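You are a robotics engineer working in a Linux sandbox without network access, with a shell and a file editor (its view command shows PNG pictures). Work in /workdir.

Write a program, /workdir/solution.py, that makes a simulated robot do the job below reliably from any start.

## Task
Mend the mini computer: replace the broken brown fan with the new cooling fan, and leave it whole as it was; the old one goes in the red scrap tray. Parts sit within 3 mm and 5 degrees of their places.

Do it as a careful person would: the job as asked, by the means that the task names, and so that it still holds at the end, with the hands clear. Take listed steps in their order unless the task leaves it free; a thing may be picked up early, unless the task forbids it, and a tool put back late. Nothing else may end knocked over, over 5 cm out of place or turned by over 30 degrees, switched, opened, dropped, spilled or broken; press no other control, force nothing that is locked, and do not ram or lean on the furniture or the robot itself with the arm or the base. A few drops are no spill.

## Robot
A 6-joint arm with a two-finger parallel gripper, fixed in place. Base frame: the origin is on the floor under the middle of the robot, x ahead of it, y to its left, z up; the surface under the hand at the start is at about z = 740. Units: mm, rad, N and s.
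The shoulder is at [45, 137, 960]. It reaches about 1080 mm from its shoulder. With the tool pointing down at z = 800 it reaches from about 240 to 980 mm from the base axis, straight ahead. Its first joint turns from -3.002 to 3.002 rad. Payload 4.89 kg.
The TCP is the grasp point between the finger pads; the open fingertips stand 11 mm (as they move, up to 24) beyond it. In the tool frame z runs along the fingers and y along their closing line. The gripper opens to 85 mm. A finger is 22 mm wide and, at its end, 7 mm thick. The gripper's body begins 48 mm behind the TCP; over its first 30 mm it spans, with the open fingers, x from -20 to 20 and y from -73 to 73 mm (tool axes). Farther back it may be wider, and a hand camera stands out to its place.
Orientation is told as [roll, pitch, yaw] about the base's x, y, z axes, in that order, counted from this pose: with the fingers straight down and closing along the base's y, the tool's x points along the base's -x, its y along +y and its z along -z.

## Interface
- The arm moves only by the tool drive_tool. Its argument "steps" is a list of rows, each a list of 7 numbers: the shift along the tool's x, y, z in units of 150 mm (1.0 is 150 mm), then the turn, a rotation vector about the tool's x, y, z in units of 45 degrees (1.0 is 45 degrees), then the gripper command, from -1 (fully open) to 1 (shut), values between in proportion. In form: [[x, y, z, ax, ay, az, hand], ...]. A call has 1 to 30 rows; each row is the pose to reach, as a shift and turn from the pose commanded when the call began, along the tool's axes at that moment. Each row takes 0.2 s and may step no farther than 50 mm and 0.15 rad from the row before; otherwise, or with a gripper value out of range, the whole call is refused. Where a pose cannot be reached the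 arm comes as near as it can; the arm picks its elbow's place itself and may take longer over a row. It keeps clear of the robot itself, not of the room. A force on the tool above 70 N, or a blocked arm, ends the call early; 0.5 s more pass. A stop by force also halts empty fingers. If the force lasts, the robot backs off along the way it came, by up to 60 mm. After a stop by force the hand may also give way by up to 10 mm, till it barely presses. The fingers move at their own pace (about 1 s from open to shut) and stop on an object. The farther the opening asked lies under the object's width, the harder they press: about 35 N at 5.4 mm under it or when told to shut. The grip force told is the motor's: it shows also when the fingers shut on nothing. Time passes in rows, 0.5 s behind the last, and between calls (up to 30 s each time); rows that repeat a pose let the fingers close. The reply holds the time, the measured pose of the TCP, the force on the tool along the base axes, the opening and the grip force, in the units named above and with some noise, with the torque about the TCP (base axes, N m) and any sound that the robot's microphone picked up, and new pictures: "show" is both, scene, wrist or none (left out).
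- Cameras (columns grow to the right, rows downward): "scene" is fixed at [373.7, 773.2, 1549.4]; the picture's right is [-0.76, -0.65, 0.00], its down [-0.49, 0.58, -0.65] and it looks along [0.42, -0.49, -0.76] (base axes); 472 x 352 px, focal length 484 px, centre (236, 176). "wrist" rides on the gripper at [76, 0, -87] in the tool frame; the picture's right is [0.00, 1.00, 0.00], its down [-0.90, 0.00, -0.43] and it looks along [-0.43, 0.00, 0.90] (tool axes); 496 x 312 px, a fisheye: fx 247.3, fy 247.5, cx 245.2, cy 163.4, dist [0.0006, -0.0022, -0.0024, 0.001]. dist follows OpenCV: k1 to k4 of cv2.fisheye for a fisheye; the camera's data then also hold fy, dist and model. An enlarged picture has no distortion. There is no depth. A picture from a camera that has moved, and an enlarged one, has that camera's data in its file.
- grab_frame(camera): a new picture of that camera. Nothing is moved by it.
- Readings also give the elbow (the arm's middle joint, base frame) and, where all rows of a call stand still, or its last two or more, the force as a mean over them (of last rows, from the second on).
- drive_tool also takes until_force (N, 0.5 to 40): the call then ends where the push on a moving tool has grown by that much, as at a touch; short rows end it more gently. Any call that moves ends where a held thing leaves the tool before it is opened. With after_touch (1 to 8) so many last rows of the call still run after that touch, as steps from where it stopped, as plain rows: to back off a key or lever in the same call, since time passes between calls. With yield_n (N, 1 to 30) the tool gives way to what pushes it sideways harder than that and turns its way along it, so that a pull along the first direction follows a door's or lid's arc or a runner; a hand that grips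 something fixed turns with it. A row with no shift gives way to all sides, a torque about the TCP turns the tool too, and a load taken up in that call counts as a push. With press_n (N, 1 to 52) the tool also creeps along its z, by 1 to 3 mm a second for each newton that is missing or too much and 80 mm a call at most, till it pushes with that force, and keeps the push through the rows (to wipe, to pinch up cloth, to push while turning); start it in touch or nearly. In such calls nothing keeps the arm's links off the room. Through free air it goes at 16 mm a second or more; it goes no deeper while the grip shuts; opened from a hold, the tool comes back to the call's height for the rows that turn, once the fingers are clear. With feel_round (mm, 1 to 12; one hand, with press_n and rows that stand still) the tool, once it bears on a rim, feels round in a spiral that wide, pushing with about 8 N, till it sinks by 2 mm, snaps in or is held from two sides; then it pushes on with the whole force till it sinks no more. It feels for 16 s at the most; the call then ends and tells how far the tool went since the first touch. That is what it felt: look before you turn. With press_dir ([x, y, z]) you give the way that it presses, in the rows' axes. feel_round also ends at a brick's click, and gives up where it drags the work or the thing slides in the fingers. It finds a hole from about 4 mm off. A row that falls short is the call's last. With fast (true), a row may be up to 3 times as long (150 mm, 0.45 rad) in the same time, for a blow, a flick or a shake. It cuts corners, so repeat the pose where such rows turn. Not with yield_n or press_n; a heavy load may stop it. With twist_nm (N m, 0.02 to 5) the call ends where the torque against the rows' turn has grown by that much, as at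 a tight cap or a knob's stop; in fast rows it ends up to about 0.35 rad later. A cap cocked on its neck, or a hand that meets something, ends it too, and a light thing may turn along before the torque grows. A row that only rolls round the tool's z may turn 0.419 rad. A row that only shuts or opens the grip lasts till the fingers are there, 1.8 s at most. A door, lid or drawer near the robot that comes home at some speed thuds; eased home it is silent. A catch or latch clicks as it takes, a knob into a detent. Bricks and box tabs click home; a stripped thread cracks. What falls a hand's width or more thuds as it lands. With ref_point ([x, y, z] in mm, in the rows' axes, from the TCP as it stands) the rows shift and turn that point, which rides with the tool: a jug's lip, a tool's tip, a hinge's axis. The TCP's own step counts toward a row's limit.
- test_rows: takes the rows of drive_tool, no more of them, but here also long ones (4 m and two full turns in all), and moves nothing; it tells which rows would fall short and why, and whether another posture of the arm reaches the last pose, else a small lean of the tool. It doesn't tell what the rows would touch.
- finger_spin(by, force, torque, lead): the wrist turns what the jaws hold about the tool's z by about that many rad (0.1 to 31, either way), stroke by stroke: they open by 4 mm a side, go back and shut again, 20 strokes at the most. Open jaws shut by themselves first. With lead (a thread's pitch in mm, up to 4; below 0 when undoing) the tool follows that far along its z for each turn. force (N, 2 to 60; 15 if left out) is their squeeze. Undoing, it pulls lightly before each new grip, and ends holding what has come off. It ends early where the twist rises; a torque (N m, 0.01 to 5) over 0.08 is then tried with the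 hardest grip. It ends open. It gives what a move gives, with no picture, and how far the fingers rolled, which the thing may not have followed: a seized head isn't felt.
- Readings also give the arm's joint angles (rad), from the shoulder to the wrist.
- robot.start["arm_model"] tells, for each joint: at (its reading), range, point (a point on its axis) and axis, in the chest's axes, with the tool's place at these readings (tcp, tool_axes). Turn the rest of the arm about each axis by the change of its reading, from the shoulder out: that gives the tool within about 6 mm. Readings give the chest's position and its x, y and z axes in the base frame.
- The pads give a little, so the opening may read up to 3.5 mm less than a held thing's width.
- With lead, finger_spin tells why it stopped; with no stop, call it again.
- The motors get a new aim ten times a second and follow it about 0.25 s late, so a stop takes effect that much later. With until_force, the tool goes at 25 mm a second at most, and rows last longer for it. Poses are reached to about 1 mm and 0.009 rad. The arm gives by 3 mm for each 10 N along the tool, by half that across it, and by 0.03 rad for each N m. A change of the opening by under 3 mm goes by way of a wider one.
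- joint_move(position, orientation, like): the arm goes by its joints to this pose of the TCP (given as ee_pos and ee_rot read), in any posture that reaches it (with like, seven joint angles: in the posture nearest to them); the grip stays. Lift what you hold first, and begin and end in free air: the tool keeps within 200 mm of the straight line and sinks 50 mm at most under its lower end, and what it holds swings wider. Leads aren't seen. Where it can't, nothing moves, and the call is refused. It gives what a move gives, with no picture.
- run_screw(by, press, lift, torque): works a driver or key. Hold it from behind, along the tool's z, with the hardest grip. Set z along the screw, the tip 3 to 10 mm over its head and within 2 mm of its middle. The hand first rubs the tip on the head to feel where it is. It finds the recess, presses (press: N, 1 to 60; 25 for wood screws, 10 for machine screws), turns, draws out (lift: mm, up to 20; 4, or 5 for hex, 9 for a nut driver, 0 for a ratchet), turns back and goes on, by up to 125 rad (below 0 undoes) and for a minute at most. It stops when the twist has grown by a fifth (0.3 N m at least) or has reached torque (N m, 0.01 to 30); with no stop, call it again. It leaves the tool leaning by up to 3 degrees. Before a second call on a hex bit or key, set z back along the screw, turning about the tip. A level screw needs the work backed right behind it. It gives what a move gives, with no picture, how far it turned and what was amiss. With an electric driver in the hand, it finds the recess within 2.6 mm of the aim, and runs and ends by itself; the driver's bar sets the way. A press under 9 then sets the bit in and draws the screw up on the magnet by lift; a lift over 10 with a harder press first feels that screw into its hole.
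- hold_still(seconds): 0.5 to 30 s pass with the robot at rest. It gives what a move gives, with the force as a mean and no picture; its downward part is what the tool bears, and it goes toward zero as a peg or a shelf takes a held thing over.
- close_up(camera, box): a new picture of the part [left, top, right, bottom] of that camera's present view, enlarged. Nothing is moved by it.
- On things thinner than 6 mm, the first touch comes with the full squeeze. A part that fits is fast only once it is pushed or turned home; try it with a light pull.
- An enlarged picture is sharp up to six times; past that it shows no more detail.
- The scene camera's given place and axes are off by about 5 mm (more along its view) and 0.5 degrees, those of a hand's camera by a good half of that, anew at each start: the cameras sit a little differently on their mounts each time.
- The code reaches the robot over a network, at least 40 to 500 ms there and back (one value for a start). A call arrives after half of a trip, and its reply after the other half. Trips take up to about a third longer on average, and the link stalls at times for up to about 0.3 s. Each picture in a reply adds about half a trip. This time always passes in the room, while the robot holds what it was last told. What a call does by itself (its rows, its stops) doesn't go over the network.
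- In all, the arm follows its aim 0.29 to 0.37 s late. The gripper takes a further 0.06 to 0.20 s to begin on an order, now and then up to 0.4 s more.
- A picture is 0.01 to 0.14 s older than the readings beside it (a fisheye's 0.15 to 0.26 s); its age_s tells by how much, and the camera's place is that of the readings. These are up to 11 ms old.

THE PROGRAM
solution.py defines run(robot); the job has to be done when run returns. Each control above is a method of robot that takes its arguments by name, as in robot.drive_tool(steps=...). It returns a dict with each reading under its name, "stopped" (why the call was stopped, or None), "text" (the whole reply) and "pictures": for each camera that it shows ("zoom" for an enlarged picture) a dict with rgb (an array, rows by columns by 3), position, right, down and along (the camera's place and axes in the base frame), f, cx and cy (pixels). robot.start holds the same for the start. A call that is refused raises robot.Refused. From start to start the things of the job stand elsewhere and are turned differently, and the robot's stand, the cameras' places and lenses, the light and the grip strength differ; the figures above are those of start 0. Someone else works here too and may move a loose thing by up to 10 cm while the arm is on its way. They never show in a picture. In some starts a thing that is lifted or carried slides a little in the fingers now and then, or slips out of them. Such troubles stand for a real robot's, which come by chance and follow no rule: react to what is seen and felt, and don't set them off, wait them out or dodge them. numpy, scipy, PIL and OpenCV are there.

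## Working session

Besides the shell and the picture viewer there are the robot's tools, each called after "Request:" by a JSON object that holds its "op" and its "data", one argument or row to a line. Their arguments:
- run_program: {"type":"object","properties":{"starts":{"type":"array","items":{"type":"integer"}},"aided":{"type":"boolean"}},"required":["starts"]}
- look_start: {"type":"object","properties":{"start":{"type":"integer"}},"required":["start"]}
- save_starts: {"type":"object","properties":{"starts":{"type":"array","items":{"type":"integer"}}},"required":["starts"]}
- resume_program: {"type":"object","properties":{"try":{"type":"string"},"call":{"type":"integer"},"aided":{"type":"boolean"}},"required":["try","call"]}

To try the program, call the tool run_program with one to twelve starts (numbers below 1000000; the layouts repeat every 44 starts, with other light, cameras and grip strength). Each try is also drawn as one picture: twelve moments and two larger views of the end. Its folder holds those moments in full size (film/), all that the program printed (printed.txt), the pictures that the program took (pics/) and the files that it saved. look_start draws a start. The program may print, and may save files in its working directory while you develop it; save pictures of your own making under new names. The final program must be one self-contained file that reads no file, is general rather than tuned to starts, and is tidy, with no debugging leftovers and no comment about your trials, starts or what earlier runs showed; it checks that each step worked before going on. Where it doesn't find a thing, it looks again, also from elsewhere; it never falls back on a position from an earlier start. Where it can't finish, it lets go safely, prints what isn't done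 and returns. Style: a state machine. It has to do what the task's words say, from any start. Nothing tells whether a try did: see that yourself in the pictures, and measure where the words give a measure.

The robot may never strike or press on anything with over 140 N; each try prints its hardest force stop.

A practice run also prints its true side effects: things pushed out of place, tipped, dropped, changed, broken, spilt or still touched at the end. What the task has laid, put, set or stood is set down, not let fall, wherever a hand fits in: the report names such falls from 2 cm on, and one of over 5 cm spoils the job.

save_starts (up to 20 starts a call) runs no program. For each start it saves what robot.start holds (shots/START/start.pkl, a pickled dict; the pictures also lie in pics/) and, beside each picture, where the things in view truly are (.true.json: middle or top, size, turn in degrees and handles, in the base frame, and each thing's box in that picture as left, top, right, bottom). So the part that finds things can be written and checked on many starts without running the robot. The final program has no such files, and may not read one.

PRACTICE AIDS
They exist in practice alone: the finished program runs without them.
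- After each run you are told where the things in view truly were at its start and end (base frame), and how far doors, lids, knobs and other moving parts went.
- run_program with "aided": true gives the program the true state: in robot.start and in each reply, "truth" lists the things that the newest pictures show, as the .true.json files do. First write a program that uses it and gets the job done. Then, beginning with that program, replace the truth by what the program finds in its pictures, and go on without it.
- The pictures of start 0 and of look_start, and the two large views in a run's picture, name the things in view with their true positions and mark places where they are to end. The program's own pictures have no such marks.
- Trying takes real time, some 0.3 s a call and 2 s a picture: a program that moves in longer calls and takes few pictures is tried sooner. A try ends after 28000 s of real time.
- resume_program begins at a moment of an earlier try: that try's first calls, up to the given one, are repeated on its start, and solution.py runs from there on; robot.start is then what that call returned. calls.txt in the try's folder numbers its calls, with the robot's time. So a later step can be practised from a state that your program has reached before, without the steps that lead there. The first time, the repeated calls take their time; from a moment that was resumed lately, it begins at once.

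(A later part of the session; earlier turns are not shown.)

```bash
cd /workdir && awk '/fit_clip/{f=1} f' runs/011_start4/log.txt | cut -c1-175 | head -75; echo ======; awk '/fit_new_fan/{f=1} f' runs/011_start3/log.txt | grep -v drive | cut -c1-150 | head -62
```

```text
 175.5 c94  fit_clip
 175.5 c94  locate clip
 179.2 c95        drive   590.5  320.4  852.8 yaw  -26.4 tilt  0.2 err [0.4 0.3 0.8] F [0.4, -0.1, 0.2] o 66.0  
 179.2 c96     fit#48 clip   590.0  320.0  747.5 yaw  -26.7 tilt  0.0 q 0.94 
 179.2 c96     fit#49 clip   590.5  319.8  746.0 yaw  -26.7 tilt  0.9 q 0.95 6d
 179.2 c96  pick clip
 181.4 c97        drive   590.5  320.4  852.8 yaw  -26.9 tilt  0.3 err [0.4 0.3 0.8] F [0.5, -0.5, 0.4] o 29.0  
 187.7 c98        drive   589.7  319.6  770.0 yaw  -26.9 tilt  0.3 err [-0.3 -0.4  0. ] F [-0.5, 0.4, -0.4] o 29.0  
 187.7 c99     fit#50 clip   590.2  320.1  747.5 yaw  -26.7 tilt  0.0 q 0.92 
 187.7 c99     fit#51 clip   590.4  320.1  746.9 yaw  -26.7 tilt  0.7 q 0.91 6d
 187.7 c100         TRUTH blue fan clip [590.0, 320.0, 748.0] -117.0 0
 189.9 c100       drive   589.7  319.7  770.2 yaw  -26.9 tilt  0.3 err [-0.3 -0.3  0.2] F [0.1, -0.3, -0.2] o 13.2  
 189.9 c101         TRUTH blue fan clip [590.0, 320.0, 762.0] -117.0 0
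 192.3 c101       drive   589.5  320.1  784.4 yaw  -26.9 tilt  0.3 err [-0.5  0.1  0.4] F [-0.5, 0.3, -1.2] o 12.8  
 192.3 c102         TRUTH blue fan clip [589.0, 321.0, 823.0] -117.0 0
 194.4 c102       drive   589.2  320.8  845.8 yaw  -26.9 tilt  0.3 err [-0.8  0.8 -0.5] F [0.2, -0.4, 0.7] o 12.8  
 194.4 c103    fit#52 clip   589.4  321.3  823.5 yaw  -27.0 tilt  0.9 q 0.88 6d
 194.4 c103   in hand True [  0.    0.5 -22.3] [-1.1  0.2 -0.1]
 194.4 c103 insert
 194.4 c104         TRUTH blue fan clip [648.0, 487.0, 823.0] -116.0 1
 198.6 c104       drive   648.1  486.0  845.3 yaw  -26.4 tilt  1.2 err [-0.1 -1.4 -0.5] F [0.0, 0.3, 0.1] o 12.8  
 198.6 c105    fit#53 case   649.7  488.4  770.0 yaw -116.6 tilt  0.0 q 0.88 
 198.6 c106         TRUTH blue fan clip [648.0, 486.0, 823.0] -116.0 1
 198.6 c106    fit#54 clip   648.4  486.9  822.9 yaw  -26.4 tilt  0.7 q 0.85 6d
 198.6 c106   in hand True [ -0.2   0.4 -22.5] [-0.5 -0.1  0. ]
 198.6 c107         TRUTH blue fan clip [650.0, 488.0, 802.0] -116.0 0
 202.7 c107       drive   649.6  487.4  825.0 yaw  -26.4 tilt  0.5 err [-0.  -0.4  0.1] F [-0.2, -0.3, -0.8] o 12.8  
 202.7 c108         TRUTH blue fan clip [649.0, 488.0, 789.0] -116.0 0
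 207.0 c108       drive   649.3  488.0  811.2 yaw  -26.4 tilt  0.2 err [-0.3  0.2  6.3] F [0.1, -0.1, 0.1] o 12.8 snap stopped in row 17: the force on the tool changed by as m
 207.0 c108   lower -> 0.3
 207.0 c108 let_go
 208.4 c109       drive   649.3  488.0  811.2 yaw  -26.4 tilt  0.3 err [-0.3  0.2 -0. ] F [0.4, -1.2, 0.8] o 29.0  
 210.5 c110       drive   649.3  486.9  836.2 yaw  -26.4 tilt  0.3 err [-0.3 -0.7  0. ] F [0.0, 0.3, -0.7] o 29.0  
 211.5 c111 fit_clip
 211.5 c111 locate clip
 213.1 c112       drive   649.6  486.1  852.3 yaw  -26.4 tilt  0.3 err [ 0.3 -0.8  0.3] F [-1.0, 0.5, 0.1] o 29.0  
 213.1 c113    fit#55 clip   649.8  488.5  788.5 yaw  -26.4 tilt  0.0 q 0.90 
 213.1 c113    fit#56 clip   649.9  488.4  788.2 yaw  -26.4 tilt  0.2 q 0.90 6d
 213.1 c113 locate case
 213.1 c114    fit#57 case   650.1  488.2  770.0 yaw -116.6 tilt  0.0 q 0.87 
 213.1 c114 close_lid
 213.1 c114 locate lid
 219.3 c115       drive   409.7  400.4  852.5 yaw   63.4 tilt  0.3 err [-0.3  0.8  0.5] F [0.5, 0.5, -0.6] o 29.0  
 219.3 c116    fit#58 lid   410.0  399.8  752.0 yaw   63.3 tilt  0.0 q 0.98 
 219.3 c116    fit#59 lid   410.0  399.8  751.8 yaw   63.3 tilt  0.0 q 0.99 6d
 219.3 c116 pick lid
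 221.8 c117       drive   409.7  400.4  852.5 yaw   63.4 tilt  0.3 err [-0.3  0.8  0.5] F [-0.1, 0.1, 0.2] o 56.0  
 227.7 c118       drive   410.3  400.0  775.9 yaw   63.4 tilt  0.3 err [0.3 0.2 0.8] F [0.0, 0.9, 0.0] o 56.0  
 227.7 c119    fit#60 lid   410.1  400.1  752.0 yaw   63.3 tilt  0.0 q 0.99 
 227.7 c119    fit#61 lid   410.1  400.1  752.1 yaw   63.3 tilt  0.1 q 0.99 6d
 227.7 c120         TRUTH vented lid [410.0, 399.0, 752.0] -117.0 0
 230.8 c120       drive   410.3  400.0  776.1 yaw   63.4 tilt  0.3 err [0.3 0.2 1. ] F [0.7, -0.4, -0.5] o 39.9  
 230.8 c121         TRUTH vented lid [409.0, 399.0, 765.0] -117.0 0
 233.1 c121       drive   409.7  399.8  789.5 yaw   63.4 tilt  0.3 err [-0.3  0.   0.4] F [-0.5, 1.5, -1.3] o 39.9  
 233.1 c122         TRUTH vented lid [409.0, 399.0, 828.0] -117.0 0
 235.3 c122       drive   409.3  399.7  852.7 yaw   63.4 tilt  0.1 err [-0.7 -0.1  0.2] F [-1.5, 0.2, -1.0] o 39.9  
 235.3 c123    fit#62 lid   409.7  399.2  828.3 yaw   63.4 tilt  0.4 q 0.97 6d
 235.3 c123   in hand True [ -0.3  -0.6 -24.4] [0.2 0.3 0. ]
 235.3 c123 insert
 235.3 c124         TRUTH vented lid [649.0, 487.0, 827.0] -117.0 0
 240.5 c124       drive   648.8  488.1  851.4 yaw   63.4 tilt  0.2 err [-0.6 -0.4 -1. ] F [0.5, 0.3, -0.9] o 39.9  
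 240.5 c125         TRUTH vented lid [648.0, 487.0, 827.0] -117.0 0
 240.5 c125    fit#63 lid   649.1  487.4  827.2 yaw   63.4 tilt  0.1 q 0.96 6d
 240.5 c125   in hand True [ -0.5  -0.5 -24.2] [0.2 0.3 0. ]
 240.5 c126         TRUTH vented lid [650.0, 488.0, 819.0] -117.0 0
 242.8 c126       drive   649.8  488.1  843.3 yaw   63.4 tilt  0.1 err [ 0.1 -0.7  0.1] F [1.2, -0.8, -1.2] o 39.9  
 242.8 c127         TRUTH vented lid [649.0, 488.0, 806.0] -117.0 0
 247.0 c127       drive   649.8  488.8  830.4 yaw   63.4 tilt  0.2 err [0.1 0.  7.2] F [-1.2, 0.8, 0.9] o 39.9  stopped in row 17: the force on the tool changed by as much as 
 247.0 c127   lower -> 1.2
 247.0 c127 let_go
 248.3 c128       drive   649.8  488.8  830.4 yaw   63.4 tilt  0.2 err [0.1 0.  0. ] F [0.0, 0.6, 0.0] o 56.2 snap 
 250.5 c129       drive   649.3  488.7  855.6 yaw   63.4 tilt  0.2 err [-0.3 -0.   0.2] F [-0.1, -0.4, 0.2] o 56.2  
 251.5 c130 close_lid
 251.5 c130 locate lid
 253.1 c131       drive   650.2  488.9  852.9 yaw   63.4 tilt  0.2 err [0.1 0.7 0.9] F [1.1, -0.6, -0.7] o 56.2  
======
 156.2 c79  fit_new_fan
 156.2 c79  locate new fan
 162.1 c81     fit#40 new fan   670.6  431.8  743.8 yaw   38.8 tilt  0.2 q 0.73 
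 162.1 c81     fit#41 new fan   669.5  430.3  747.2 yaw   38.9 tilt  0.1 q 0.96 6d
 162.1 c81  pick new fan
 162.1 c82          TRUTH cooling fan [710.0, 379.0, 747.0] 39.0 0
 169.7 c82  PRINT Trouble with the step to fit the new fan: the fingers met something on their way to the new fan
 169.7 c82  recover
 169.7 c82  let_go
 173.0 c84  fit_new_fan
 173.0 c84  locate new fan
 175.2 c86     fit#42 new fan   686.0  416.9  747.2 yaw   26.2 tilt  0.1 q 0.09 
 175.2 c86  find new fan
 175.2 c86  scan new fan wrist
 175.2 c88     fit#43 new fan   709.7  379.8  747.5 yaw   39.1 tilt  0.0 q 0.93 
 175.2 c88     fit#44 new fan   709.7  379.8  747.4 yaw   39.1 tilt  0.2 q 0.94 6d
 179.6 c90     fit#45 new fan   709.6  379.5  747.5 yaw   39.1 tilt  0.0 q 0.95 
 179.6 c90     fit#46 new fan   709.7  379.6  747.3 yaw   39.1 tilt  0.3 q 0.95 6d
 179.6 c90  pick new fan
 187.4 c92     fit#47 new fan   709.8  379.6  747.5 yaw   39.1 tilt  0.0 q 0.95 
 187.4 c92     fit#48 new fan   709.9  379.6  747.4 yaw   39.1 tilt  0.2 q 0.95 6d
 190.3 c94          TRUTH cooling fan [710.0, 381.0, 762.0] 39.0 0
 192.7 c95          TRUTH cooling fan [711.0, 380.0, 824.0] 39.0 0
 194.9 c96          TRUTH cooling fan [711.0, 380.0, 823.0] 39.0 0
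 194.9 c96     fit#49 new fan   711.0  380.3  823.4 yaw   39.1 tilt  0.0 q 0.94 6d
 194.9 c96    in hand True [  0.4   0.4 -16.4] [-0.1 -0.1 -0. ]
 194.9 c96  insert
 194.9 c97          TRUTH cooling fan [601.0, 617.0, 823.0] -44.0 0
 200.3 c98     fit#50 case   600.9  615.7  770.0 yaw -133.5 tilt  0.0 q 0.87 
 200.3 c99     fit#51 new fan   601.0  617.2  823.3 yaw  -43.4 tilt  0.1 q 0.95 6d
 200.3 c99    in hand True [ -0.3   0.4 -16.1] [0.1 0.1 0. ]
 200.3 c100         TRUTH cooling fan [601.0, 616.0, 788.0] -44.0 0
 206.2 c101         TRUTH cooling fan [601.0, 615.0, 774.0] -44.0 0
 210.2 c101   lower -> 0.3
 210.2 c101 let_go
 210.2 c102         TRUTH cooling fan [601.0, 615.0, 773.0] -44.0 0
 214.7 c104 fit_new_fan
 214.7 c104 locate new fan
 216.6 c106    fit#52 new fan   601.5  615.9  773.5 yaw  -43.4 tilt  0.0 q 0.93 
 216.6 c106    fit#53 new fan   601.4  615.9  773.8 yaw  -43.4 tilt  0.0 q 0.94 6d
 216.6 c106 fit_clip
 216.6 c106 locate clip
 227.5 c109    fit#54 clip   420.8  669.0  747.5 yaw  -43.4 tilt  0.0 q 0.85 
 227.5 c109    fit#55 clip   420.2  669.5  744.5 yaw  -43.4 tilt  2.0 q 0.85 6d
 227.5 c109 pick clip
 236.5 c112    fit#56 clip   420.8  669.2  747.5 yaw  -43.5 tilt  0.0 q 0.68 
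 236.5 c112    fit#57 clip   420.1  669.9  745.3 yaw  -43.4 tilt  1.6 q 0.69 6d
 236.5 c112 PRINT Trouble with the step to put the clip back: the clip is no longer between the fingers
 236.5 c112 recover
 236.5 c112 let_go
 240.5 c114 fit_clip
 240.5 c114 locate clip
 242.5 c116    fit#58 clip   421.0  669.1  747.5 yaw  -43.4 tilt  0.0 q 0.86 
 242.5 c116    fit#59 clip   420.4  669.6  744.4 yaw  -43.4 tilt  1.9 q 0.85 6d
 242.5 c116 pick clip
 249.6 c118    fit#60 clip   420.7  669.3  747.5 yaw  -43.4 tilt  0.0 q 0.67 
 249.6 c118    fit#61 clip   419.9  670.3  745.4 yaw  -43.4 tilt  3.2 q 0.66 6d
 249.6 c118 PRINT Trouble with the step to put the clip back: the clip is no longer between the fingers
 249.6 c118 recover
 249.6 c118 let_go
 253.6 c120 fit_clip
 253.6 c120 locate clip
```

```bash
cd /workdir && ls && ls src dev runs && cat src/a_head.py src/b_shapes.py
```

```text
dev
pics
runs
shots
solution.py
src
start0
dev:
build.sh
col.py
dims.py
dims2.py
e1.py
e2.py
e3.py
e4.py
e5.py
g1.py
g2.py
hook.py
logsheet.py
m0.png
m1.png
m2.png
mont.py
prog.py
rect.py
s.png
sheet.py
t1.py
t2.py
t3.py
t4.py
tl.py
v0.py
x1.py
xlib.py

runs:
004_start0
005_start0
006_start0
007_start0
008_start10
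008_start16
008_start2
008_start22
008_start38
008_start46
009_start2
010_start23
010_start9
011_start1
011_start3
011_start4

src:
a_head.py
b_shapes.py
c_vision.py
d_arm.py
e_bench.py
f_task.py
"""Replace the broken fan of a mini computer.

The lid and the fan clip are taken off and laid aside, the old fan goes into the scrap tray, the new
fan goes onto its pins, and the clip and the lid are snapped back.  Each step is a state of `Repair`.

Lengths are in mm and angles in rad.  Poses are 4 x 4 matrices in the base frame.  The "hand" frame is
the tool frame turned over, so that its z points up when the fingers point down.
"""
from collections import Counter, namedtuple
from functools import cached_property
from itertools import product

import cv2
import numpy as np
from scipy.optimize import least_squares
from scipy.spatial import cKDTree
from scipy.spatial.transform import Rotation

TABLE_Z = 740.0
RANDOM = np.random.default_rng(0)


# ---------------------------------------------------------------------------------------- geometry

def frame(position=(0, 0, 0), turn=(0, 0, 0)):
    """The pose, or stack of poses, with this position and rotation vector."""
    rotation = Rotation.from_rotvec(turn).as_matrix()
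    pose = np.zeros(rotation.shape[:-2] + (4, 4))
    pose[..., :3, :3], pose[..., :3, 3], pose[..., 3, 3] = rotation, position, 1
    return pose


def level(x, y, z, yaw=0.0):
    return frame((x, y, z), (0, 0, yaw))


def lifted(pose, height):
    return level(0, 0, height) @ pose


def apply(pose, points):
    """Points carried by a pose, or by each of a stack of poses."""
    return points @ np.swapaxes(pose[..., :3, :3], -1, -2) + pose[..., None, :3, 3]


def between(a, b):
    """Pose b as seen from pose a."""
    return np.linalg.inv(a) @ b


def turn_of(pose):
    return Rotation.from_matrix(pose[:3, :3]).as_rotvec()


def yaw_of(pose):
    return np.arctan2(pose[1, 0] - pose[0, 1], pose[0, 0] + pose[1, 1])


def tilt_of(pose):
    return np.arccos(np.clip(pose[2, 2], -1, 1))


def distance(a, b):
    return np.linalg.norm(a[:3, 3] - b[:3, 3])


def wrap(angle):
    return (angle + np.pi) % (2 * np.pi) - np.pi


def grid(*axes):
    return np.array(list(product(*axes)), float)


def box_points(box, step):
    """Points that fill a box (low corner, high corner), at most a step apart."""
    return grid(*(np.linspace(a, b, int(np.ceil((b - a) / step)) + 1) for a, b in zip(*box)))


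def centred(half_x, half_y, bottom, top, x=0.0, y=0.0):
    return np.array([[x - half_x, y - half_y, bottom], [x + half_x, y + half_y, top]], float)


# ------------------------------------------------------------------------------------------ shapes

UP, DOWN, NO_FACE = np.array([0.0, 0, 1]), np.array([0.0, 0, -1]), np.zeros(3)
Grip = namedtuple("Grip", "hand width cost")


def finger_length(opening):
    """How far the fingertips stand beyond the TCP; they swing forward as they close."""
    return np.sqrt(57.5 ** 2 - (opening / 2 - 5.5) ** 2) - 33


def gripper_solids(opening):
    """Boxes that hold the fingers, their links and the gripper's body, in the hand frame."""
    tip, inner = -finger_length(opening), opening / 2
    sides = ((11.5, inner, inner + 8, tip, tip + 40), (15, inner + 2, inner + 21, tip + 13, tip + 65),
             (20, inner + 2, inner + 33, tip + 43, 90), (20, 0, 40, 48, 90))
    return [centred(x, (b - a) / 2, low, high, y=s * (a + b) / 2) for x, a, b, low, high in sides for s in (1, -1)]


class Shape:
    """The solids, edges and colours of a thing, in a frame at the middle of its bounding box.

    An edge shows where exactly one of its two faces is turned to the camera.
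    """

    def __init__(self, name, solids, turns):
        self.name, self.solids = name, solids
        self.half = np.max([box[1] for box in solids], axis=0)
        self.radius = np.linalg.norm(self.half)
        self.alike = [level(0, 0, 0, 2 * np.pi * k / turns) for k in range(turns)]
        self.edges = np.zeros((0, 4, 3))        # point, direction and the normals of both faces
        self.patches = []                       # colour, points and the normal of their face
        self.grips = []

    def rest_height(self, pose=np.eye(4)):
        """How high the middle is above the lowest point, with the shape turned as in this pose."""
        return -min((box_points(box, 999) @ pose[2, :3]).min() for box in self.solids)

    def line(self, start, end, count, face, other=NO_FACE):
        start, end = np.array(start, float), np.array(end, float)
        along = (end - start) / np.linalg.norm(end - start)
        steps = (np.arange(count) + 0.5) / count
        self.edges = np.concatenate([self.edges, [(start + s * (end - start), along, face, other) for s in steps]])

    def outline(self, box, step, margin=0.0):
        """The twelve edges of a box, leaving out a margin at the corners."""
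        for axis in range(3):
            length = box[1, axis] - box[0, axis] - 2 * margin
            if length < step / 2:
                continue
            i, j = (axis + 1) % 3, (axis + 2) % 3
            for a, b in product((0, 1), repeat=2):
                ends = box + [[margin], [-margin]]
                ends[:, i], ends[:, j] = box[a, i], box[b, j]
                self.line(*ends, round(length / step), np.eye(3)[i] * (2 * a - 1), np.eye(3)[j] * (2 * b - 1))

    def rectangle(self, half_x, half_y, z, counts, x=0.0, margin=0.0):
        """A rectangle that shows from above."""
        for s in (1, -1):
            self.line((x - half_x + margin, s * half_y, z), (x + half_x - margin, s * half_y, z), counts[0], UP)
            self.line((x + s * half_x, margin - half_y, z), (x + s * half_x, half_y - margin, z), counts[1], UP)

    def circle(self, x, y, z, radius, count, face=UP):
        for angle in 2 * np.pi * (np.arange(count) + 0.5) / count:
            c, s = np.cos(angle), np.sin(angle)
            self.edges = np.concatenate([self.edges, [((x + radius * c, y + radius * s, z), (-s, c, 0), face, NO_FACE)]])

    def patch(self, colour, points, face=None):
        self.patches.append((colour, np.array(points, float), face))

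    def pinch(self, width, tip_height, shifts):
        """Grips from above that close along y; the straight one in the middle costs least."""
        for alike, shift, pitch in product(self.alike, shifts, (0, -0.25, 0.25, -0.5, 0.5)):
            tips = frame((shift, 0, tip_height + 11 * abs(np.sin(pitch))), (0, pitch, 0))
            self.grips.append(Grip(alike @ tips @ level(0, 0, finger_length(width)), width, 6 * abs(pitch) + abs(shift) / 5))


def ring(radius, z, count):
    angles = 2 * np.pi * np.arange(count) / count
    return np.c_[radius * np.cos(angles), radius * np.sin(angles), np.full(count, z)]


def make_case():
    walls = [centred(2, 70, -30, 30, x=s * 78) for s in (1, -1)] + [centred(80, 2, -30, 30, y=s * 68) for s in (1, -1)]
    posts = [centred(4, 4, -30, 20, y=s * 42) for s in (1, -1)]
    board, heat_sink = centred(80, 70, -30, -19), centred(27, 28, -30, -4)
    drive, memory = centred(10.5, 34.4, -16.2, -14.7, -57, 12), [centred(3.2, 34.2, -19.4, -12.5, x) for x in (52, 64)]
    case = Shape("case", [*walls, *posts, board, heat_sink, drive, *memory], 1)
    case.rectangle(76.35, 66.35, 30, (18, 16), margin=3)
    case.outline(drive, 3, margin=2)
    for slot in memory:
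        case.outline(slot, 6, margin=1.5)
    case.patch("green", grid((-36, 36), range(-30, 31, 15), [-19]))
    case.patch("navy", grid((-62, -52), range(-15, 40, 13), [-15]))
    return case


def make_lid():
    plate = centred(80, 70, -5, -2)
    lid = Shape("lid", [plate, centred(76, 66, -12, -5), centred(41, 20, -2, 12)], 2)
    lid.outline(plate, 6, margin=4)
    for k in range(-5, 6):
        lid.rectangle(1.65, 15.12, 12.15, (1, 2), x=6.4 * k)
    lid.patch("grey", grid(np.linspace(-72, 72, 6), np.linspace(-62, 62, 6), [-2]))
    lid.pinch(40, 0.5, (0, -15, 15))
    return lid


def make_clip():
    plate, handle = centred(49.8, 7.95, -7.5, -3.5), centred(16.7, 6.5, -3.5, 7.2)
    clip = Shape("clip", [plate, handle], 2)
    clip.outline(plate, 3, margin=1)
    for x in (-42, 42):
        clip.circle(x, 0, -3.5, 3.4, 12)
    clip.outline(handle, 6, margin=1.5)
    clip.patch("blue", grid(np.linspace(-35, 35, 9), (-5, 5), [-5.5]))
    clip.patch("blue", grid((-13, 0, 13), (-4, 4), (0, 5)))
    clip.pinch(13, -2, (0, -7, 7))
    return clip


def make_fan(name, frame_colour, rotor_colour):
    body = centred(25, 25, -7.5, 7.5)
    fan = Shape(name, [body], 4)
    fan.outline(body, 3.5, margin=0.5)
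    fan.circle(0, 0, 7.5, 22.75, 24)
    fan.circle(0, 0, 6.5, 10.4, 24)
    for x, y in product((-20, 20), repeat=2):
        fan.circle(x, y, 7.5, 2.35, 8)
    fan.patch(frame_colour, grid((-23, 23), (-15, 15), [7.5]))
    fan.patch(frame_colour, grid((-15, 15), (-23, 23), [7.5]))
    fan.patch(rotor_colour, ring(6.5, 6.5, 12), UP)
    fan.pinch(50, -4.8, (0, -12, 12))
    return fan


def make_tray():
    walls = [centred(3, 55, -12.5, 12.5, x=s * 62) for s in (1, -1)]
    walls += [centred(65, 3, -12.5, 12.5, y=s * 52) for s in (1, -1)]
    tray = Shape("tray", walls + [centred(65, 55, -12.5, -8.5)], 2)
    tray.rectangle(65, 55, 11, (16, 14), margin=14)
    tray.patch("red", np.r_[grid((-56, 56), range(-40, 41, 16), [5]), grid(range(-48, 49, 16), (-46, 46), [5])])
    return tray


CASE, LID, CLIP, TRAY = make_case(), make_lid(), make_clip(), make_tray()
OLD_FAN, NEW_FAN = make_fan("old fan", "tan", "tan"), make_fan("new fan", "grey", "white")

# Where the parts belong, in the frame of the case.
SEATS = {LID: level(0, 0, 35), CLIP: level(0, 0, 18.5, np.pi / 2), OLD_FAN: level(0, 0, 3.5), NEW_FAN: level(0, 0, 3.5)}
```

```bash
cd /workdir && cat src/c_vision.py src/d_arm.py
```

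```text
# ------------------------------------------------------------------------------------------ vision

# Ranges of log(red / blue), of the excess of green and of brightness, all relative to the table.
COLOURS = {
    "table": ((-0.13, 0.10), (-0.07, 0.07), (-0.9, 0.6)),
    "grey": ((0.09, 0.42), (-0.12, 0.08), (-4.0, -0.2)),
    "white": ((0.16, 0.44), (-0.08, 0.08), (-0.4, 1.5)),
    "tan": ((0.42, 0.80), (-0.07, 0.12), (-2.0, 0.6)),
    "blue": ((-2.0, -0.42), (-0.07, 0.20), (-1.8, 0.6)),
    "navy": ((-1.5, -0.2), (-0.25, 0.05), (-2.2, 0.0)),
    "red": ((0.9, 3.0), (-1.2, -0.3), (-2.0, 0.3)),
    "green": ((-0.8, 0.6), (0.2, 1.5), (-3.0, 0.3)),
}
EDGE_DIRECTIONS = 8


class View:
    """A picture with its camera, and with the places where known things block the sight."""

    def __init__(self, picture, mount=np.eye(4), table_colour=None, blockers=()):
        self.picture, self.table_colour, self.blockers = picture, table_colour, blockers
        self.rgb = picture["rgb"].astype(np.float32)
        self.size = np.array(self.rgb.shape[1::-1])
        self.told = np.eye(4)
        self.told[:3] = np.c_[picture["right"], picture["down"], picture["along"], picture["position"]]
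        self.camera = self.told @ mount
        self.masks = {}

    def project(self, points, camera=None):
        """The pixels at which these points appear."""
        camera, lens = self.camera if camera is None else camera, self.picture
        x, y, z = np.moveaxis((points - camera[:3, 3]) @ camera[:3, :3], -1, 0)
        if lens.get("model") == "fisheye":
            off_axis = np.hypot(x, y) + 1e-9
            angle = np.arctan2(off_axis, z)
            scale = angle * np.polyval([*lens["dist"][::-1], 1], angle ** 2) / off_axis
        else:
            scale = 1 / np.maximum(z, 1.0)
        u, v = lens["cx"] + lens["f"] * x * scale, lens["cy"] + lens.get("fy", lens["f"]) * y * scale
        return np.stack([u, v], axis=-1) - 0.5

    @cached_property
    def clear(self):
        """True where the picture is not blocked, and false along its border."""
        blocked = np.ones(self.rgb.shape[:2], np.uint8)
        blocked[4:-4, 4:-4] = 0
        for pose, box in self.blockers:
            pixels = self.project(apply(pose, box_points(box + [[-1], [1]], 25)))
            cv2.fillConvexPoly(blocked, cv2.convexHull(pixels.clip(-9999, 9999).astype(np.int32)), 1)
        return blocked == 0

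    def index(self, pixels):
        """The rows and columns of these pixels, moved to the border where they are outside."""
        pixels = np.rint(pixels.clip(0, self.size - 1)).astype(int)
        return pixels[..., 1], pixels[..., 0]

    def mask(self, colour):
        """How well each pixel has this colour, from 0 to 1."""
        if colour not in self.masks:
            smooth = cv2.GaussianBlur(self.rgb, (0, 0), 0.8)
            red, green, blue = np.moveaxis(np.log((smooth + 4) / (self.table_colour + 4)), -1, 0)
            values = red - blue, green - (red + blue) / 2, (red + green + blue) / 3
            inside = [np.minimum(value - low, high - value) for value, (low, high) in zip(values, COLOURS[colour])]
            self.masks[colour] = np.clip(0.5 + np.min(inside, axis=0) / 0.06, 0, 1)
        return self.masks[colour]

    @cached_property
    def edge_distance(self):
        """For each direction, how far each pixel is from an edge that runs that way."""
        smooth = np.log(cv2.GaussianBlur(self.rgb, (0, 0), 1.0) + 16) * 1000
        dx, dy = cv2.Sobel(smooth, -1, 1, 0), cv2.Sobel(smooth, -1, 0, 1)
        channel = np.hypot(dx, dy).argmax(axis=2)[..., None]
        dx, dy = (np.take_along_axis(d, channel, 2)[..., 0] for d in (dx, dy))
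        edges = cv2.Canny(dx.astype(np.int16), dy.astype(np.int16), 130, 220, L2gradient=True) > 0
        runs = np.arctan2(dx, -dy)
        near = [abs(wrap(2 * (runs - k * np.pi / EDGE_DIRECTIONS))) < 2.1 * np.pi / EDGE_DIRECTIONS
                for k in range(EDGE_DIRECTIONS)]
        return np.array([cv2.distanceTransform((~(edges & n)).astype(np.uint8), cv2.DIST_L2, 3) for n in near])

    def eye(self, poses):
        """The camera's place in the frame of each pose."""
        return np.einsum("...ji,...j->...i", poses[..., :3, :3], self.camera[:3, 3] - poses[..., :3, 3])

    def outline(self, shape, poses):
        """The pixels of a shape's edge points, their directions, and which of them face the camera."""
        points, along, face, other = np.moveaxis(shape.edges, 1, 0)
        eye = self.eye(poses)
        shown = (eye @ face.T > (points * face).sum(1)) ^ (eye @ other.T > (points * other).sum(1))
        pixels = self.project(apply(poses, points))
        return pixels, self.project(apply(poses, points + along)) - pixels, shown

    def edge_share(self, shape, poses, tolerance):
        """For each pose, the share of the shape's edges that the picture shows within so many mm."""
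        pixels, along, shown = self.outline(shape, poses)
        direction = np.rint(np.arctan2(along[..., 1], along[..., 0]) * EDGE_DIRECTIONS / np.pi).astype(int)
        at = self.index(pixels)
        reach = np.maximum(1.5, tolerance * self.picture["f"] / np.linalg.norm(self.eye(poses), axis=-1))
        near = np.exp(-0.5 * (self.edge_distance[(direction % EDGE_DIRECTIONS, *at)] / reach[..., None]) ** 2)
        seen = shown & self.clear[at]
        return (near * seen).sum(-1) / np.maximum(seen.sum(-1), 0.4 * shown.sum(-1))

    def colour_share(self, shape, poses):
        """For each pose, the share of the shape's patches that have their colour in the picture."""
        right, count, total = 0, 0, 0
        for colour, points, face in shape.patches:
            at = self.index(self.project(apply(poses, points)))
            seen = self.clear[at] if face is None else self.clear[at] & (self.eye(poses) @ face > 0)[..., None]
            right, count, total = right + (self.mask(colour)[at] * seen).sum(-1), count + seen.sum(-1), total + len(points)
        return right / np.maximum(count, 0.4 * total)

    def match(self, shape, pose, reach):
        """The shape's edge points, the pixels of the sharpest edge near each, and the normals there."""
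        pixels, along, shown = self.outline(shape, pose)
        along /= np.linalg.norm(along, axis=1, keepdims=True) + 1e-9
        normals = along[:, ::-1] * [-1, 1]
        offsets = np.arange(-reach - 1, reach + 1.1, 0.5)
        across = pixels[:, None] + normals[:, None] * offsets[:, None]
        profiles = sum(cv2.remap(self.rgb, (across + k * along[:, None]).astype(np.float32), None, cv2.INTER_LINEAR)
                       for k in (-1, 0, 1)) / 3
        slopes = np.linalg.norm(profiles[:, 2:] - profiles[:, :-2], axis=2)
        best = slopes[:, 1:-1].argmax(axis=1) + 1
        before, peak, after = (slopes[np.arange(len(best)), best + k] for k in (-1, 0, 1))
        offset = offsets[best + 1] + 0.25 * (before - after) / np.minimum(before - 2 * peak + after, -1e-6)
        good = shown & self.clear[self.index(pixels)] & (peak > 3) & (peak >= np.maximum(before, after))
        return shape.edges[good, 0], (pixels + normals * offset[:, None])[good], normals[good]

    def misfit(self, matches, pose, camera=None):
        points, pixels, normals = matches
        return ((self.project(apply(pose, points), camera) - pixels) * normals).sum(1)


def score(shape, views, poses, tolerance):
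    """How well each pose explains the views, from 0 to 1."""
    return np.mean([(2 * v.edge_share(shape, poses, tolerance) + v.colour_share(shape, poses)) / 3 for v in views], axis=0)


def moved(pose, change):
    """A pose shifted and turned along its own axes."""
    return pose @ frame(change[..., :3], change[..., 3:])


def search(shape, views, guess, spread, count=500, rounds=9):
    """The best pose near a guess, by a swarm that draws together; spread is in the shape's own axes."""
    spread = np.array(spread, float)
    widest = max(spread[:3].max(), spread[3:].max() * shape.radius / 2, 1.0)
    swarm = np.zeros((1, 6))
    for k, size in enumerate(widest * (0.3 / widest) ** np.linspace(0, 1, rounds)):
        step = np.minimum(spread, np.repeat([size, 2 * size / shape.radius], 3))
        fresh = count * (3 if k == 0 else 1)
        swarm = np.r_[swarm, swarm[RANDOM.integers(len(swarm), size=fresh)] + RANDOM.normal(size=(fresh, 6)) * step]
        swarm = swarm[np.argsort(-score(shape, views, moved(guess, swarm), min(0.6 * size, 4)))[:count // 20]]
    return moved(guess, swarm[0])


def refine(shape, views, pose, spread):
    """The pose that lays the shape's edges on the pictures' edges to a fraction of a pixel."""
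    spread, change = np.array(spread, float), np.zeros(6)
    for reach in (4, 2, 2):
        matches = [v.match(shape, moved(pose, change * spread), reach) for v in views]

        def errors(x):
            return np.concatenate([v.misfit(m, moved(pose, x * spread)) for v, m in zip(views, matches)] + [0.3 * x])

        change = least_squares(errors, change, loss="cauchy", f_scale=0.5, max_nfev=20).x
    return moved(pose, change * spread)


def fit(shape, views, guess, spread, count=500):
    """The shape's pose near a guess, and its score."""
    pose = refine(shape, views, search(shape, views, guess, spread, count), spread)
    return pose, score(shape, views, pose, 0.3)


def sightings(shape, view, height, count=3):
    """The likeliest upright poses of a shape at this height, anywhere within reach."""
    step = shape.radius / 7
    places = work_area(step, height)
    shares = view.colour_share(shape, frame(places, np.zeros_like(places)))
    places = places[np.argsort(-shares)[:min(800, (shares > 0.25).sum())]]
    if not len(places):
        return []
    poses = np.concatenate([frame(places, np.tile((0, 0, yaw), (len(places), 1)))
                            for yaw in np.arange(0, 2 * np.pi / len(shape.alike), 0.2)])
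    scores = np.concatenate([score(shape, [view], chunk, step / 2) for chunk in np.array_split(poses, 8)])
    found = []
    while len(found) < count and scores.max() > 0.45:
        best = poses[scores.argmax()]
        scores[np.linalg.norm(poses[:, :3, 3] - best[:3, 3], axis=1) < shape.radius / 2] = 0
        found.append(search(shape, [view], best, (step / 2, step / 2, 0, 0, 0, 0.1), count=200, rounds=5))
    return found


def work_area(step, height, near=300, far=1030):
    """Points of a level grid in front of the robot."""
    x, y = np.meshgrid(np.arange(0, far + 60, step), np.arange(-far, far, step))
    radius = np.hypot(x - 60, y)
    return np.c_[x.ravel(), y.ravel(), np.full(x.size, height)][((radius > near) & (radius < far)).ravel()]


def table_colour(view):
    """The commonest colour in the part of the work area that the view shows."""
    at = view.index(view.project(work_area(20, TABLE_Z, 450, 850)))
    colours = cv2.blur(view.rgb, (3, 3))[at][view.clear[at]] + 4
    hues = np.log(colours[:, :2] / colours[:, 2:])
    alike = np.linalg.norm(hues[:, None] - hues, axis=2) < 0.04
    return np.median(colours[alike[alike.sum(axis=1).argmax()]], axis=0) - 4


def calibrate(views, poses):
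    """The hand camera's mounting error, from views of the closed lid and its pose in each.

    Also gives the lid's pose that all views agree on, and the misfit that remains, in pixels.
    """
    mount_spread, lid_spread = np.array([3, 3, 5, 0.008, 0.008, 0.008]), np.array([10, 10, 0, 0, 0, 0.05])
    start = level(*poses[-1][:2, 3], TABLE_Z + 65, yaw_of(poses[-1]))
    matches = [v.match(LID, pose, 2) for v, pose in zip(views, poses)]

    def unpack(x):
        return moved(np.eye(4), x[:6] * mount_spread), moved(start, x[6:] * lid_spread)

    def errors(x):
        mount, lid = unpack(x)
        return np.concatenate([v.misfit(m, lid, v.told @ mount) for v, m in zip(views, matches)] + [0.1 * x])

    best = least_squares(errors, np.zeros(12), loss="soft_l1", f_scale=0.3)
    return *unpack(best.x), np.percentile(abs(best.fun), 75)


# --------------------------------------------------------------------------------------------- arm

BASE_AXIS = np.array([60.0, 0.0, 0.0])
WRIST_OFFSET = 134.0
HAND_TO_TOOL = np.array([-1.0, 1.0, -1.0])


class Trouble(Exception):
    """A step did not go as planned."""


def polar(pose):
    """Radius, azimuth, height, the wrist's twist from its middle, and the lean of a hand pose."""
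    x, y, z = pose[:3, 3] - BASE_AXIS
    radius, azimuth, yaw = np.hypot(x, y), np.arctan2(y, x), yaw_of(pose)
    twist = wrap(yaw - azimuth + np.arcsin(min(WRIST_OFFSET / radius, 1)))
    return np.array([radius, azimuth, z, twist, *turn_of(between(level(0, 0, 0, yaw), pose))[:2]])


def from_polar(radius, azimuth, z, twist=0.0, roll=0.0, pitch=0.0):
    yaw = azimuth - np.arcsin(WRIST_OFFSET / radius) + twist
    position = BASE_AXIS + (radius * np.cos(azimuth), radius * np.sin(azimuth), z)
    return level(*position, yaw) @ frame(turn=(roll, pitch, 0))


def headroom(pose):
    """How much higher the arm can bring the hand from this pose."""
    x, y, z = apply(pose, np.array([[0, 0, 242.0]]))[0] - BASE_AXIS
    out = np.sqrt(max(x * x + y * y - WRIST_OFFSET ** 2, 0)) - 100
    return 960 + np.sqrt(max(815.5 ** 2 - out ** 2, 0)) - z


def at_height(pose, z):
    """The pose at this height, or as high as the arm reaches there."""
    return lifted(pose, min(z - pose[2, 3], headroom(pose)))


class Arm:
    """Moves the hand and keeps track of its commanded pose, from which the rows are counted."""

    def __init__(self, robot):
        self.robot, self.reading = robot, robot.start
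        self.aim, self.grip, self.sounds = self.pose, -1.0, ""

    @property
    def pose(self):
        return frame(self.reading["ee_pos"], Rotation.from_euler("xyz", self.reading["ee_rot"]).as_rotvec())

    @property
    def opening(self):
        return self.reading["opening"]

    def note(self, reading):
        self.reading = reading
        self.sounds += str(reading.get("heard") or "")

    def drive(self, poses, **options):
        """Run rows through these poses; gives the reason why they were stopped, if they were."""
        steps = [between(self.aim, pose) for pose in poses]
        rows = [[*(HAND_TO_TOOL * s[:3, 3] / 150), *(HAND_TO_TOOL * turn_of(s) * 4 / np.pi), self.grip] for s in steps]
        self.note(self.robot.drive_tool(steps=np.array(rows).tolist(), **options))
        self.aim = poses[-1]
        return self.reading["stopped"]

    def regain_aim(self):
        """After a stop the commanded pose is only roughly known; a joint move to a given pose fixes it."""
        try:
            pose, reading = self.pose, self.reading
            self.note(self.robot.joint_move(position=reading["ee_pos"], orientation=reading["ee_rot"],
                                            like=reading["joint angles"]))
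            self.aim = pose
        except self.robot.Refused:
            pass

    def move(self, goal, step=40.0):
        """Go through free air, starting and ending gently and keeping the wrist within its range."""
        start, first, last = self.aim, polar(self.aim), polar(goal)

        def along(share):
            radius, azimuth, z = polar(level(*start[:3, 3] + share * (goal[:3, 3] - start[:3, 3])))[:3]
            return from_polar(max(radius, min(first[0], last[0], 400)), azimuth, z, *first[3:] + share * (last - first)[3:])

        probes = [along(share) for share in np.linspace(0, 1, 11)]
        pace = max(max(distance(a, b) / step, np.linalg.norm(turn_of(between(a, b))) / 0.135) for a, b in zip(probes, probes[1:]))
        count = int(15 * pace) + 2
        if count > 28:
            self.move(along(0.5), step)
            self.move(goal, step)
            return
        stopped = self.drive([along(s * s * (3 - 2 * s)) for s in np.arange(1, count) / count] + [goal] * 3)
        if stopped:
            self.aim = self.pose
            self.regain_aim()
            raise Trouble(stopped)

    def feel(self, goal, force, step=2.0):
        """Go slowly and straight to a pose; true if the move was stopped, as by a touch with this force."""
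        start, way = self.aim, between(self.aim, goal)
        change, length = np.r_[way[:3, 3], turn_of(way)], distance(start, goal)
        count = min(int(max(length / step, np.linalg.norm(change[3:]) / 0.02)) + 1, 30)
        stopped = self.drive([moved(start, change * k / count) for k in range(1, count + 1)], until_force=force)
        if stopped:
            done = between(start, self.pose)[:3, 3] @ change[:3] / max(length ** 2, 1.0)
            self.aim = moved(start, change * np.clip(done, 0, 1))
        return bool(stopped)

    def open_to(self, width):
        grip = float(np.clip(1 - 2 * width / 85, -1, 1))
        if grip != self.grip:
            self.grip = grip
            self.drive([self.aim])
```

```bash
cd /workdir && cat src/e_bench.py
```

```text
# ------------------------------------------------------------------------------------------- bench

GOOD_FIT = 0.72             # the least score at which a thing counts as seen
HOVER_Z = 852.0             # the empty hand clears the closed computer at this height
CARRY_Z = 816.0             # the underside of a held part clears the open case at this height
LOOKOUT_Z = 1020.0
CAMERA_BODY = centred(28, 30, 62, 115, x=-76)
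WRIST_BODY = centred(45, 45, 90, 240)


def inside(points, pose, box, margin=0.0):
    local = apply(np.linalg.inv(pose), points)
    return ((local > box[0] - margin) & (local < box[1] + margin)).all(axis=-1)


def gap_to(shape, pose, points):
    """The level distance from each point to the outline of a shape."""
    outside = abs(apply(np.linalg.inv(level(*pose[:3, 3], yaw_of(pose))), points))[..., :2] - shape.half[:2]
    return np.linalg.norm(np.maximum(outside, 0), axis=-1)


class Bench:
    """What is known about the things on the table, and the ways to look for them."""

    def __init__(self, robot, arm):
        self.robot, self.arm = robot, arm
        self.lenses = robot.start["pictures"]
        self.camera_in_hand = between(arm.pose, View(self.lenses["wrist"]).told)
        self.mounts = {"wrist": np.eye(4), "scene": np.eye(4)}
        self.table_colours = {}
        self.poses = {}
        self.held, self.in_hand = None, None
        self.cells = work_area(10, TABLE_Z, 200, 1100)
        self.bare = np.zeros(len(self.cells), bool)

    def view(self, camera, reply, target=None):
        hand = self.arm.pose
        blockers = [(hand, box) for box in gripper_solids(self.arm.opening)]
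        if self.held not in (None, target):
            blockers += [(hand @ self.in_hand, box) for box in self.held.solids]
        picture, = reply["pictures"].values()
        return View(picture, self.mounts[camera], self.table_colours.get(camera), blockers)

    def wide_view(self, camera):
        """The whole picture; the hand camera's also adds to the map of the bare table."""
        view = self.view(camera, self.robot.grab_frame(camera=camera))
        if CASE not in self.poses or camera not in self.table_colours:
            view.table_colour = self.table_colours[camera] = table_colour(view)
        if camera == "wrist" and (LID in self.poses):
            at = view.index(view.project(self.cells))
            self.bare |= view.clear[at] & (view.mask("table")[at] > 0.5)
        return view

    def close_view(self, shape, pose, margin, camera="wrist"):
        """An enlarged picture of a shape's place, or None if that is out of the camera's sight."""
        lens = View(self.lenses[camera])
        place = self.arm.pose @ self.camera_in_hand if camera == "wrist" else lens.told
        corners = apply(pose, box_points([-shape.half - margin * (1 - UP), shape.half + margin * (1 - UP)], 40))
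        pixels = lens.project(corners, place @ self.mounts[camera]).clip(0, lens.size)
        low, high = pixels.min(axis=0), pixels.max(axis=0)
        if (high - low).min() < 12:
            return None
        return self.view(camera, self.robot.close_up(camera=camera, box=[int(v) for v in (*low, *high)]), shape)

    def record(self, shape, pose):
        """Note a pose, turned as little as may be from the last one; what lies in a case or tray goes along."""
        last = self.poses.get(shape)
        if last is not None:
            pose = min((pose @ alike for alike in shape.alike), key=lambda p: np.linalg.norm(turn_of(between(last, p))))
            if shape in (CASE, TRAY):
                for part, place in self.poses.items():
                    if part.grips and gap_to(shape, last, place[None, :3, 3])[0] == 0:
                        self.poses[part] = pose @ between(last, place)
        self.poses[shape] = pose

    def measure(self, shape, guess=None, spread=6.0, camera="wrist"):
        """Measure a thing near where it is expected, without moving; true if it was seen there."""
        guess = self.poses[shape] if guess is None else guess
        view = self.close_view(shape, guess, 2 * spread + 3, camera)
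        if view is None:
            return False
        pose, quality = fit(shape, [view], guess, (spread, spread, 0, 0, 0, min(0.15, spread / shape.radius)))
        if shape.grips and camera == "wrist" and quality > 0.45:
            free_pose, free_quality = fit(shape, [view], pose, (3, 3, 5, 0.1, 0.1, 0.04))
            if free_quality > quality + 0.04:
                pose, quality = free_pose, free_quality
        if quality > GOOD_FIT:
            self.record(shape, pose)
        return quality > GOOD_FIT

    def measure_grip(self):
        """Measure how the held part sits in the fingers; true if it was seen there."""
        hand = self.arm.pose
        guess = hand @ self.in_hand
        view = self.close_view(self.held, guess, 10)
        aligned = abs(self.in_hand[1, :3])
        spread = np.r_[6 - 5 * aligned, 0.02 + 0.13 * aligned]
        pose, quality = fit(self.held, [view], guess, spread)
        if quality > GOOD_FIT:
            self.in_hand, self.poses[self.held] = between(hand, pose), pose
        return quality > GOOD_FIT

    def scan(self, shape, camera, view=None):
        """Look for an upright thing all over a camera's picture; true if it was found."""
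        view = view or self.wide_view(camera)
        heights = [TABLE_Z + shape.rest_height()]
        if shape is LID:
            heights.append(TABLE_Z + CASE.half[2] + SEATS[LID][2, 3])
        if shape in self.poses and min(abs(self.poses[shape][2, 3] - np.array(heights))) > 8:
            heights.append(self.poses[shape][2, 3])
        return any(self.measure(shape, pose, 5.0, camera) for z in heights[::-1] for pose in sightings(shape, view, z))

    def lookouts(self, shape):
        """Hand poses from which to look for a thing: near where it was, and then all over the table."""
        known = self.poses.get(shape, next(iter(self.poses.values()), self.arm.pose))
        radius, azimuth = polar(known)[:2]
        height = LOOKOUT_Z if self.held is None else 900
        nearby = [(np.clip(radius - 80, 450, 720), azimuth + side) for side in (0, 0.25, -0.25)]
        others = sorted(((r, a) for a in np.arange(-0.6, 1.5, 0.5) for r in (500, 700)), key=lambda p: abs(p[1] - azimuth))
        return [from_polar(r, a, height) for r, a in nearby + others]

    def find(self, shape):
        """Look for a thing with both cameras, from one place after another."""
        if self.scan(shape, "wrist"):
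            return
        for lookout in self.lookouts(shape):
            self.arm.move(lookout)
            if self.scan(shape, "wrist") or self.scan(shape, "scene"):
                return
        raise Trouble(f"the {shape.name} is nowhere to be seen")

    def crowding(self, hand, opening, ignore):
        """How many points of the gripper would be in the table or in other things."""
        boxes = [*gripper_solids(opening), CAMERA_BODY, WRIST_BODY]
        points = apply(hand, np.concatenate([box_points(box, 6 if box[0, 2] < 15 else 15) for box in boxes]))
        points = points[points[:, 2] < 830]
        hit = points[:, 2] < TABLE_Z + 0.5
        for shape, pose in self.poses.items():
            if shape is not ignore and distance(pose, hand) < shape.radius + 200:
                for box in shape.solids:
                    hit |= inside(points, pose, box, 1.5)
        return hit.sum()

    def parking_place(self, part):
        """An upright pose on the bare table, near the part and with room all round."""
        others = {s: p for s, p in self.poses.items() if s is not part}
        gaps = {s: gap_to(s, p, self.cells) for s, p in others.items()}
        taken = ~self.bare | (np.min(list(gaps.values()), axis=0) == 0)
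        room = cKDTree(self.cells[taken]).query(self.cells)[0] - np.hypot(*part.half[:2])
        radius, here = np.linalg.norm((self.cells - BASE_AXIS)[:, :2], axis=1), self.poses[part][:3, 3]
        cost = np.linalg.norm(self.cells - here, axis=1) + 0.3 * radius - 4 * np.minimum(room, 50)
        for shape, share in product(set(others) - {CASE}, (0.3, 0.5, 0.7)):
            cost += 60 * (gap_to(shape, others[shape], here + share * (self.cells - here)) < part.half[0])
        cost[(room < 15) | (radius < 400) | (radius > 850)] = np.inf
        if np.isinf(cost.min()):
            raise Trouble(f"there is no room for the {part.name}")
        return level(*self.cells[cost.argmin(), :2], TABLE_Z + part.rest_height(), yaw_of(self.poses[part]))
```

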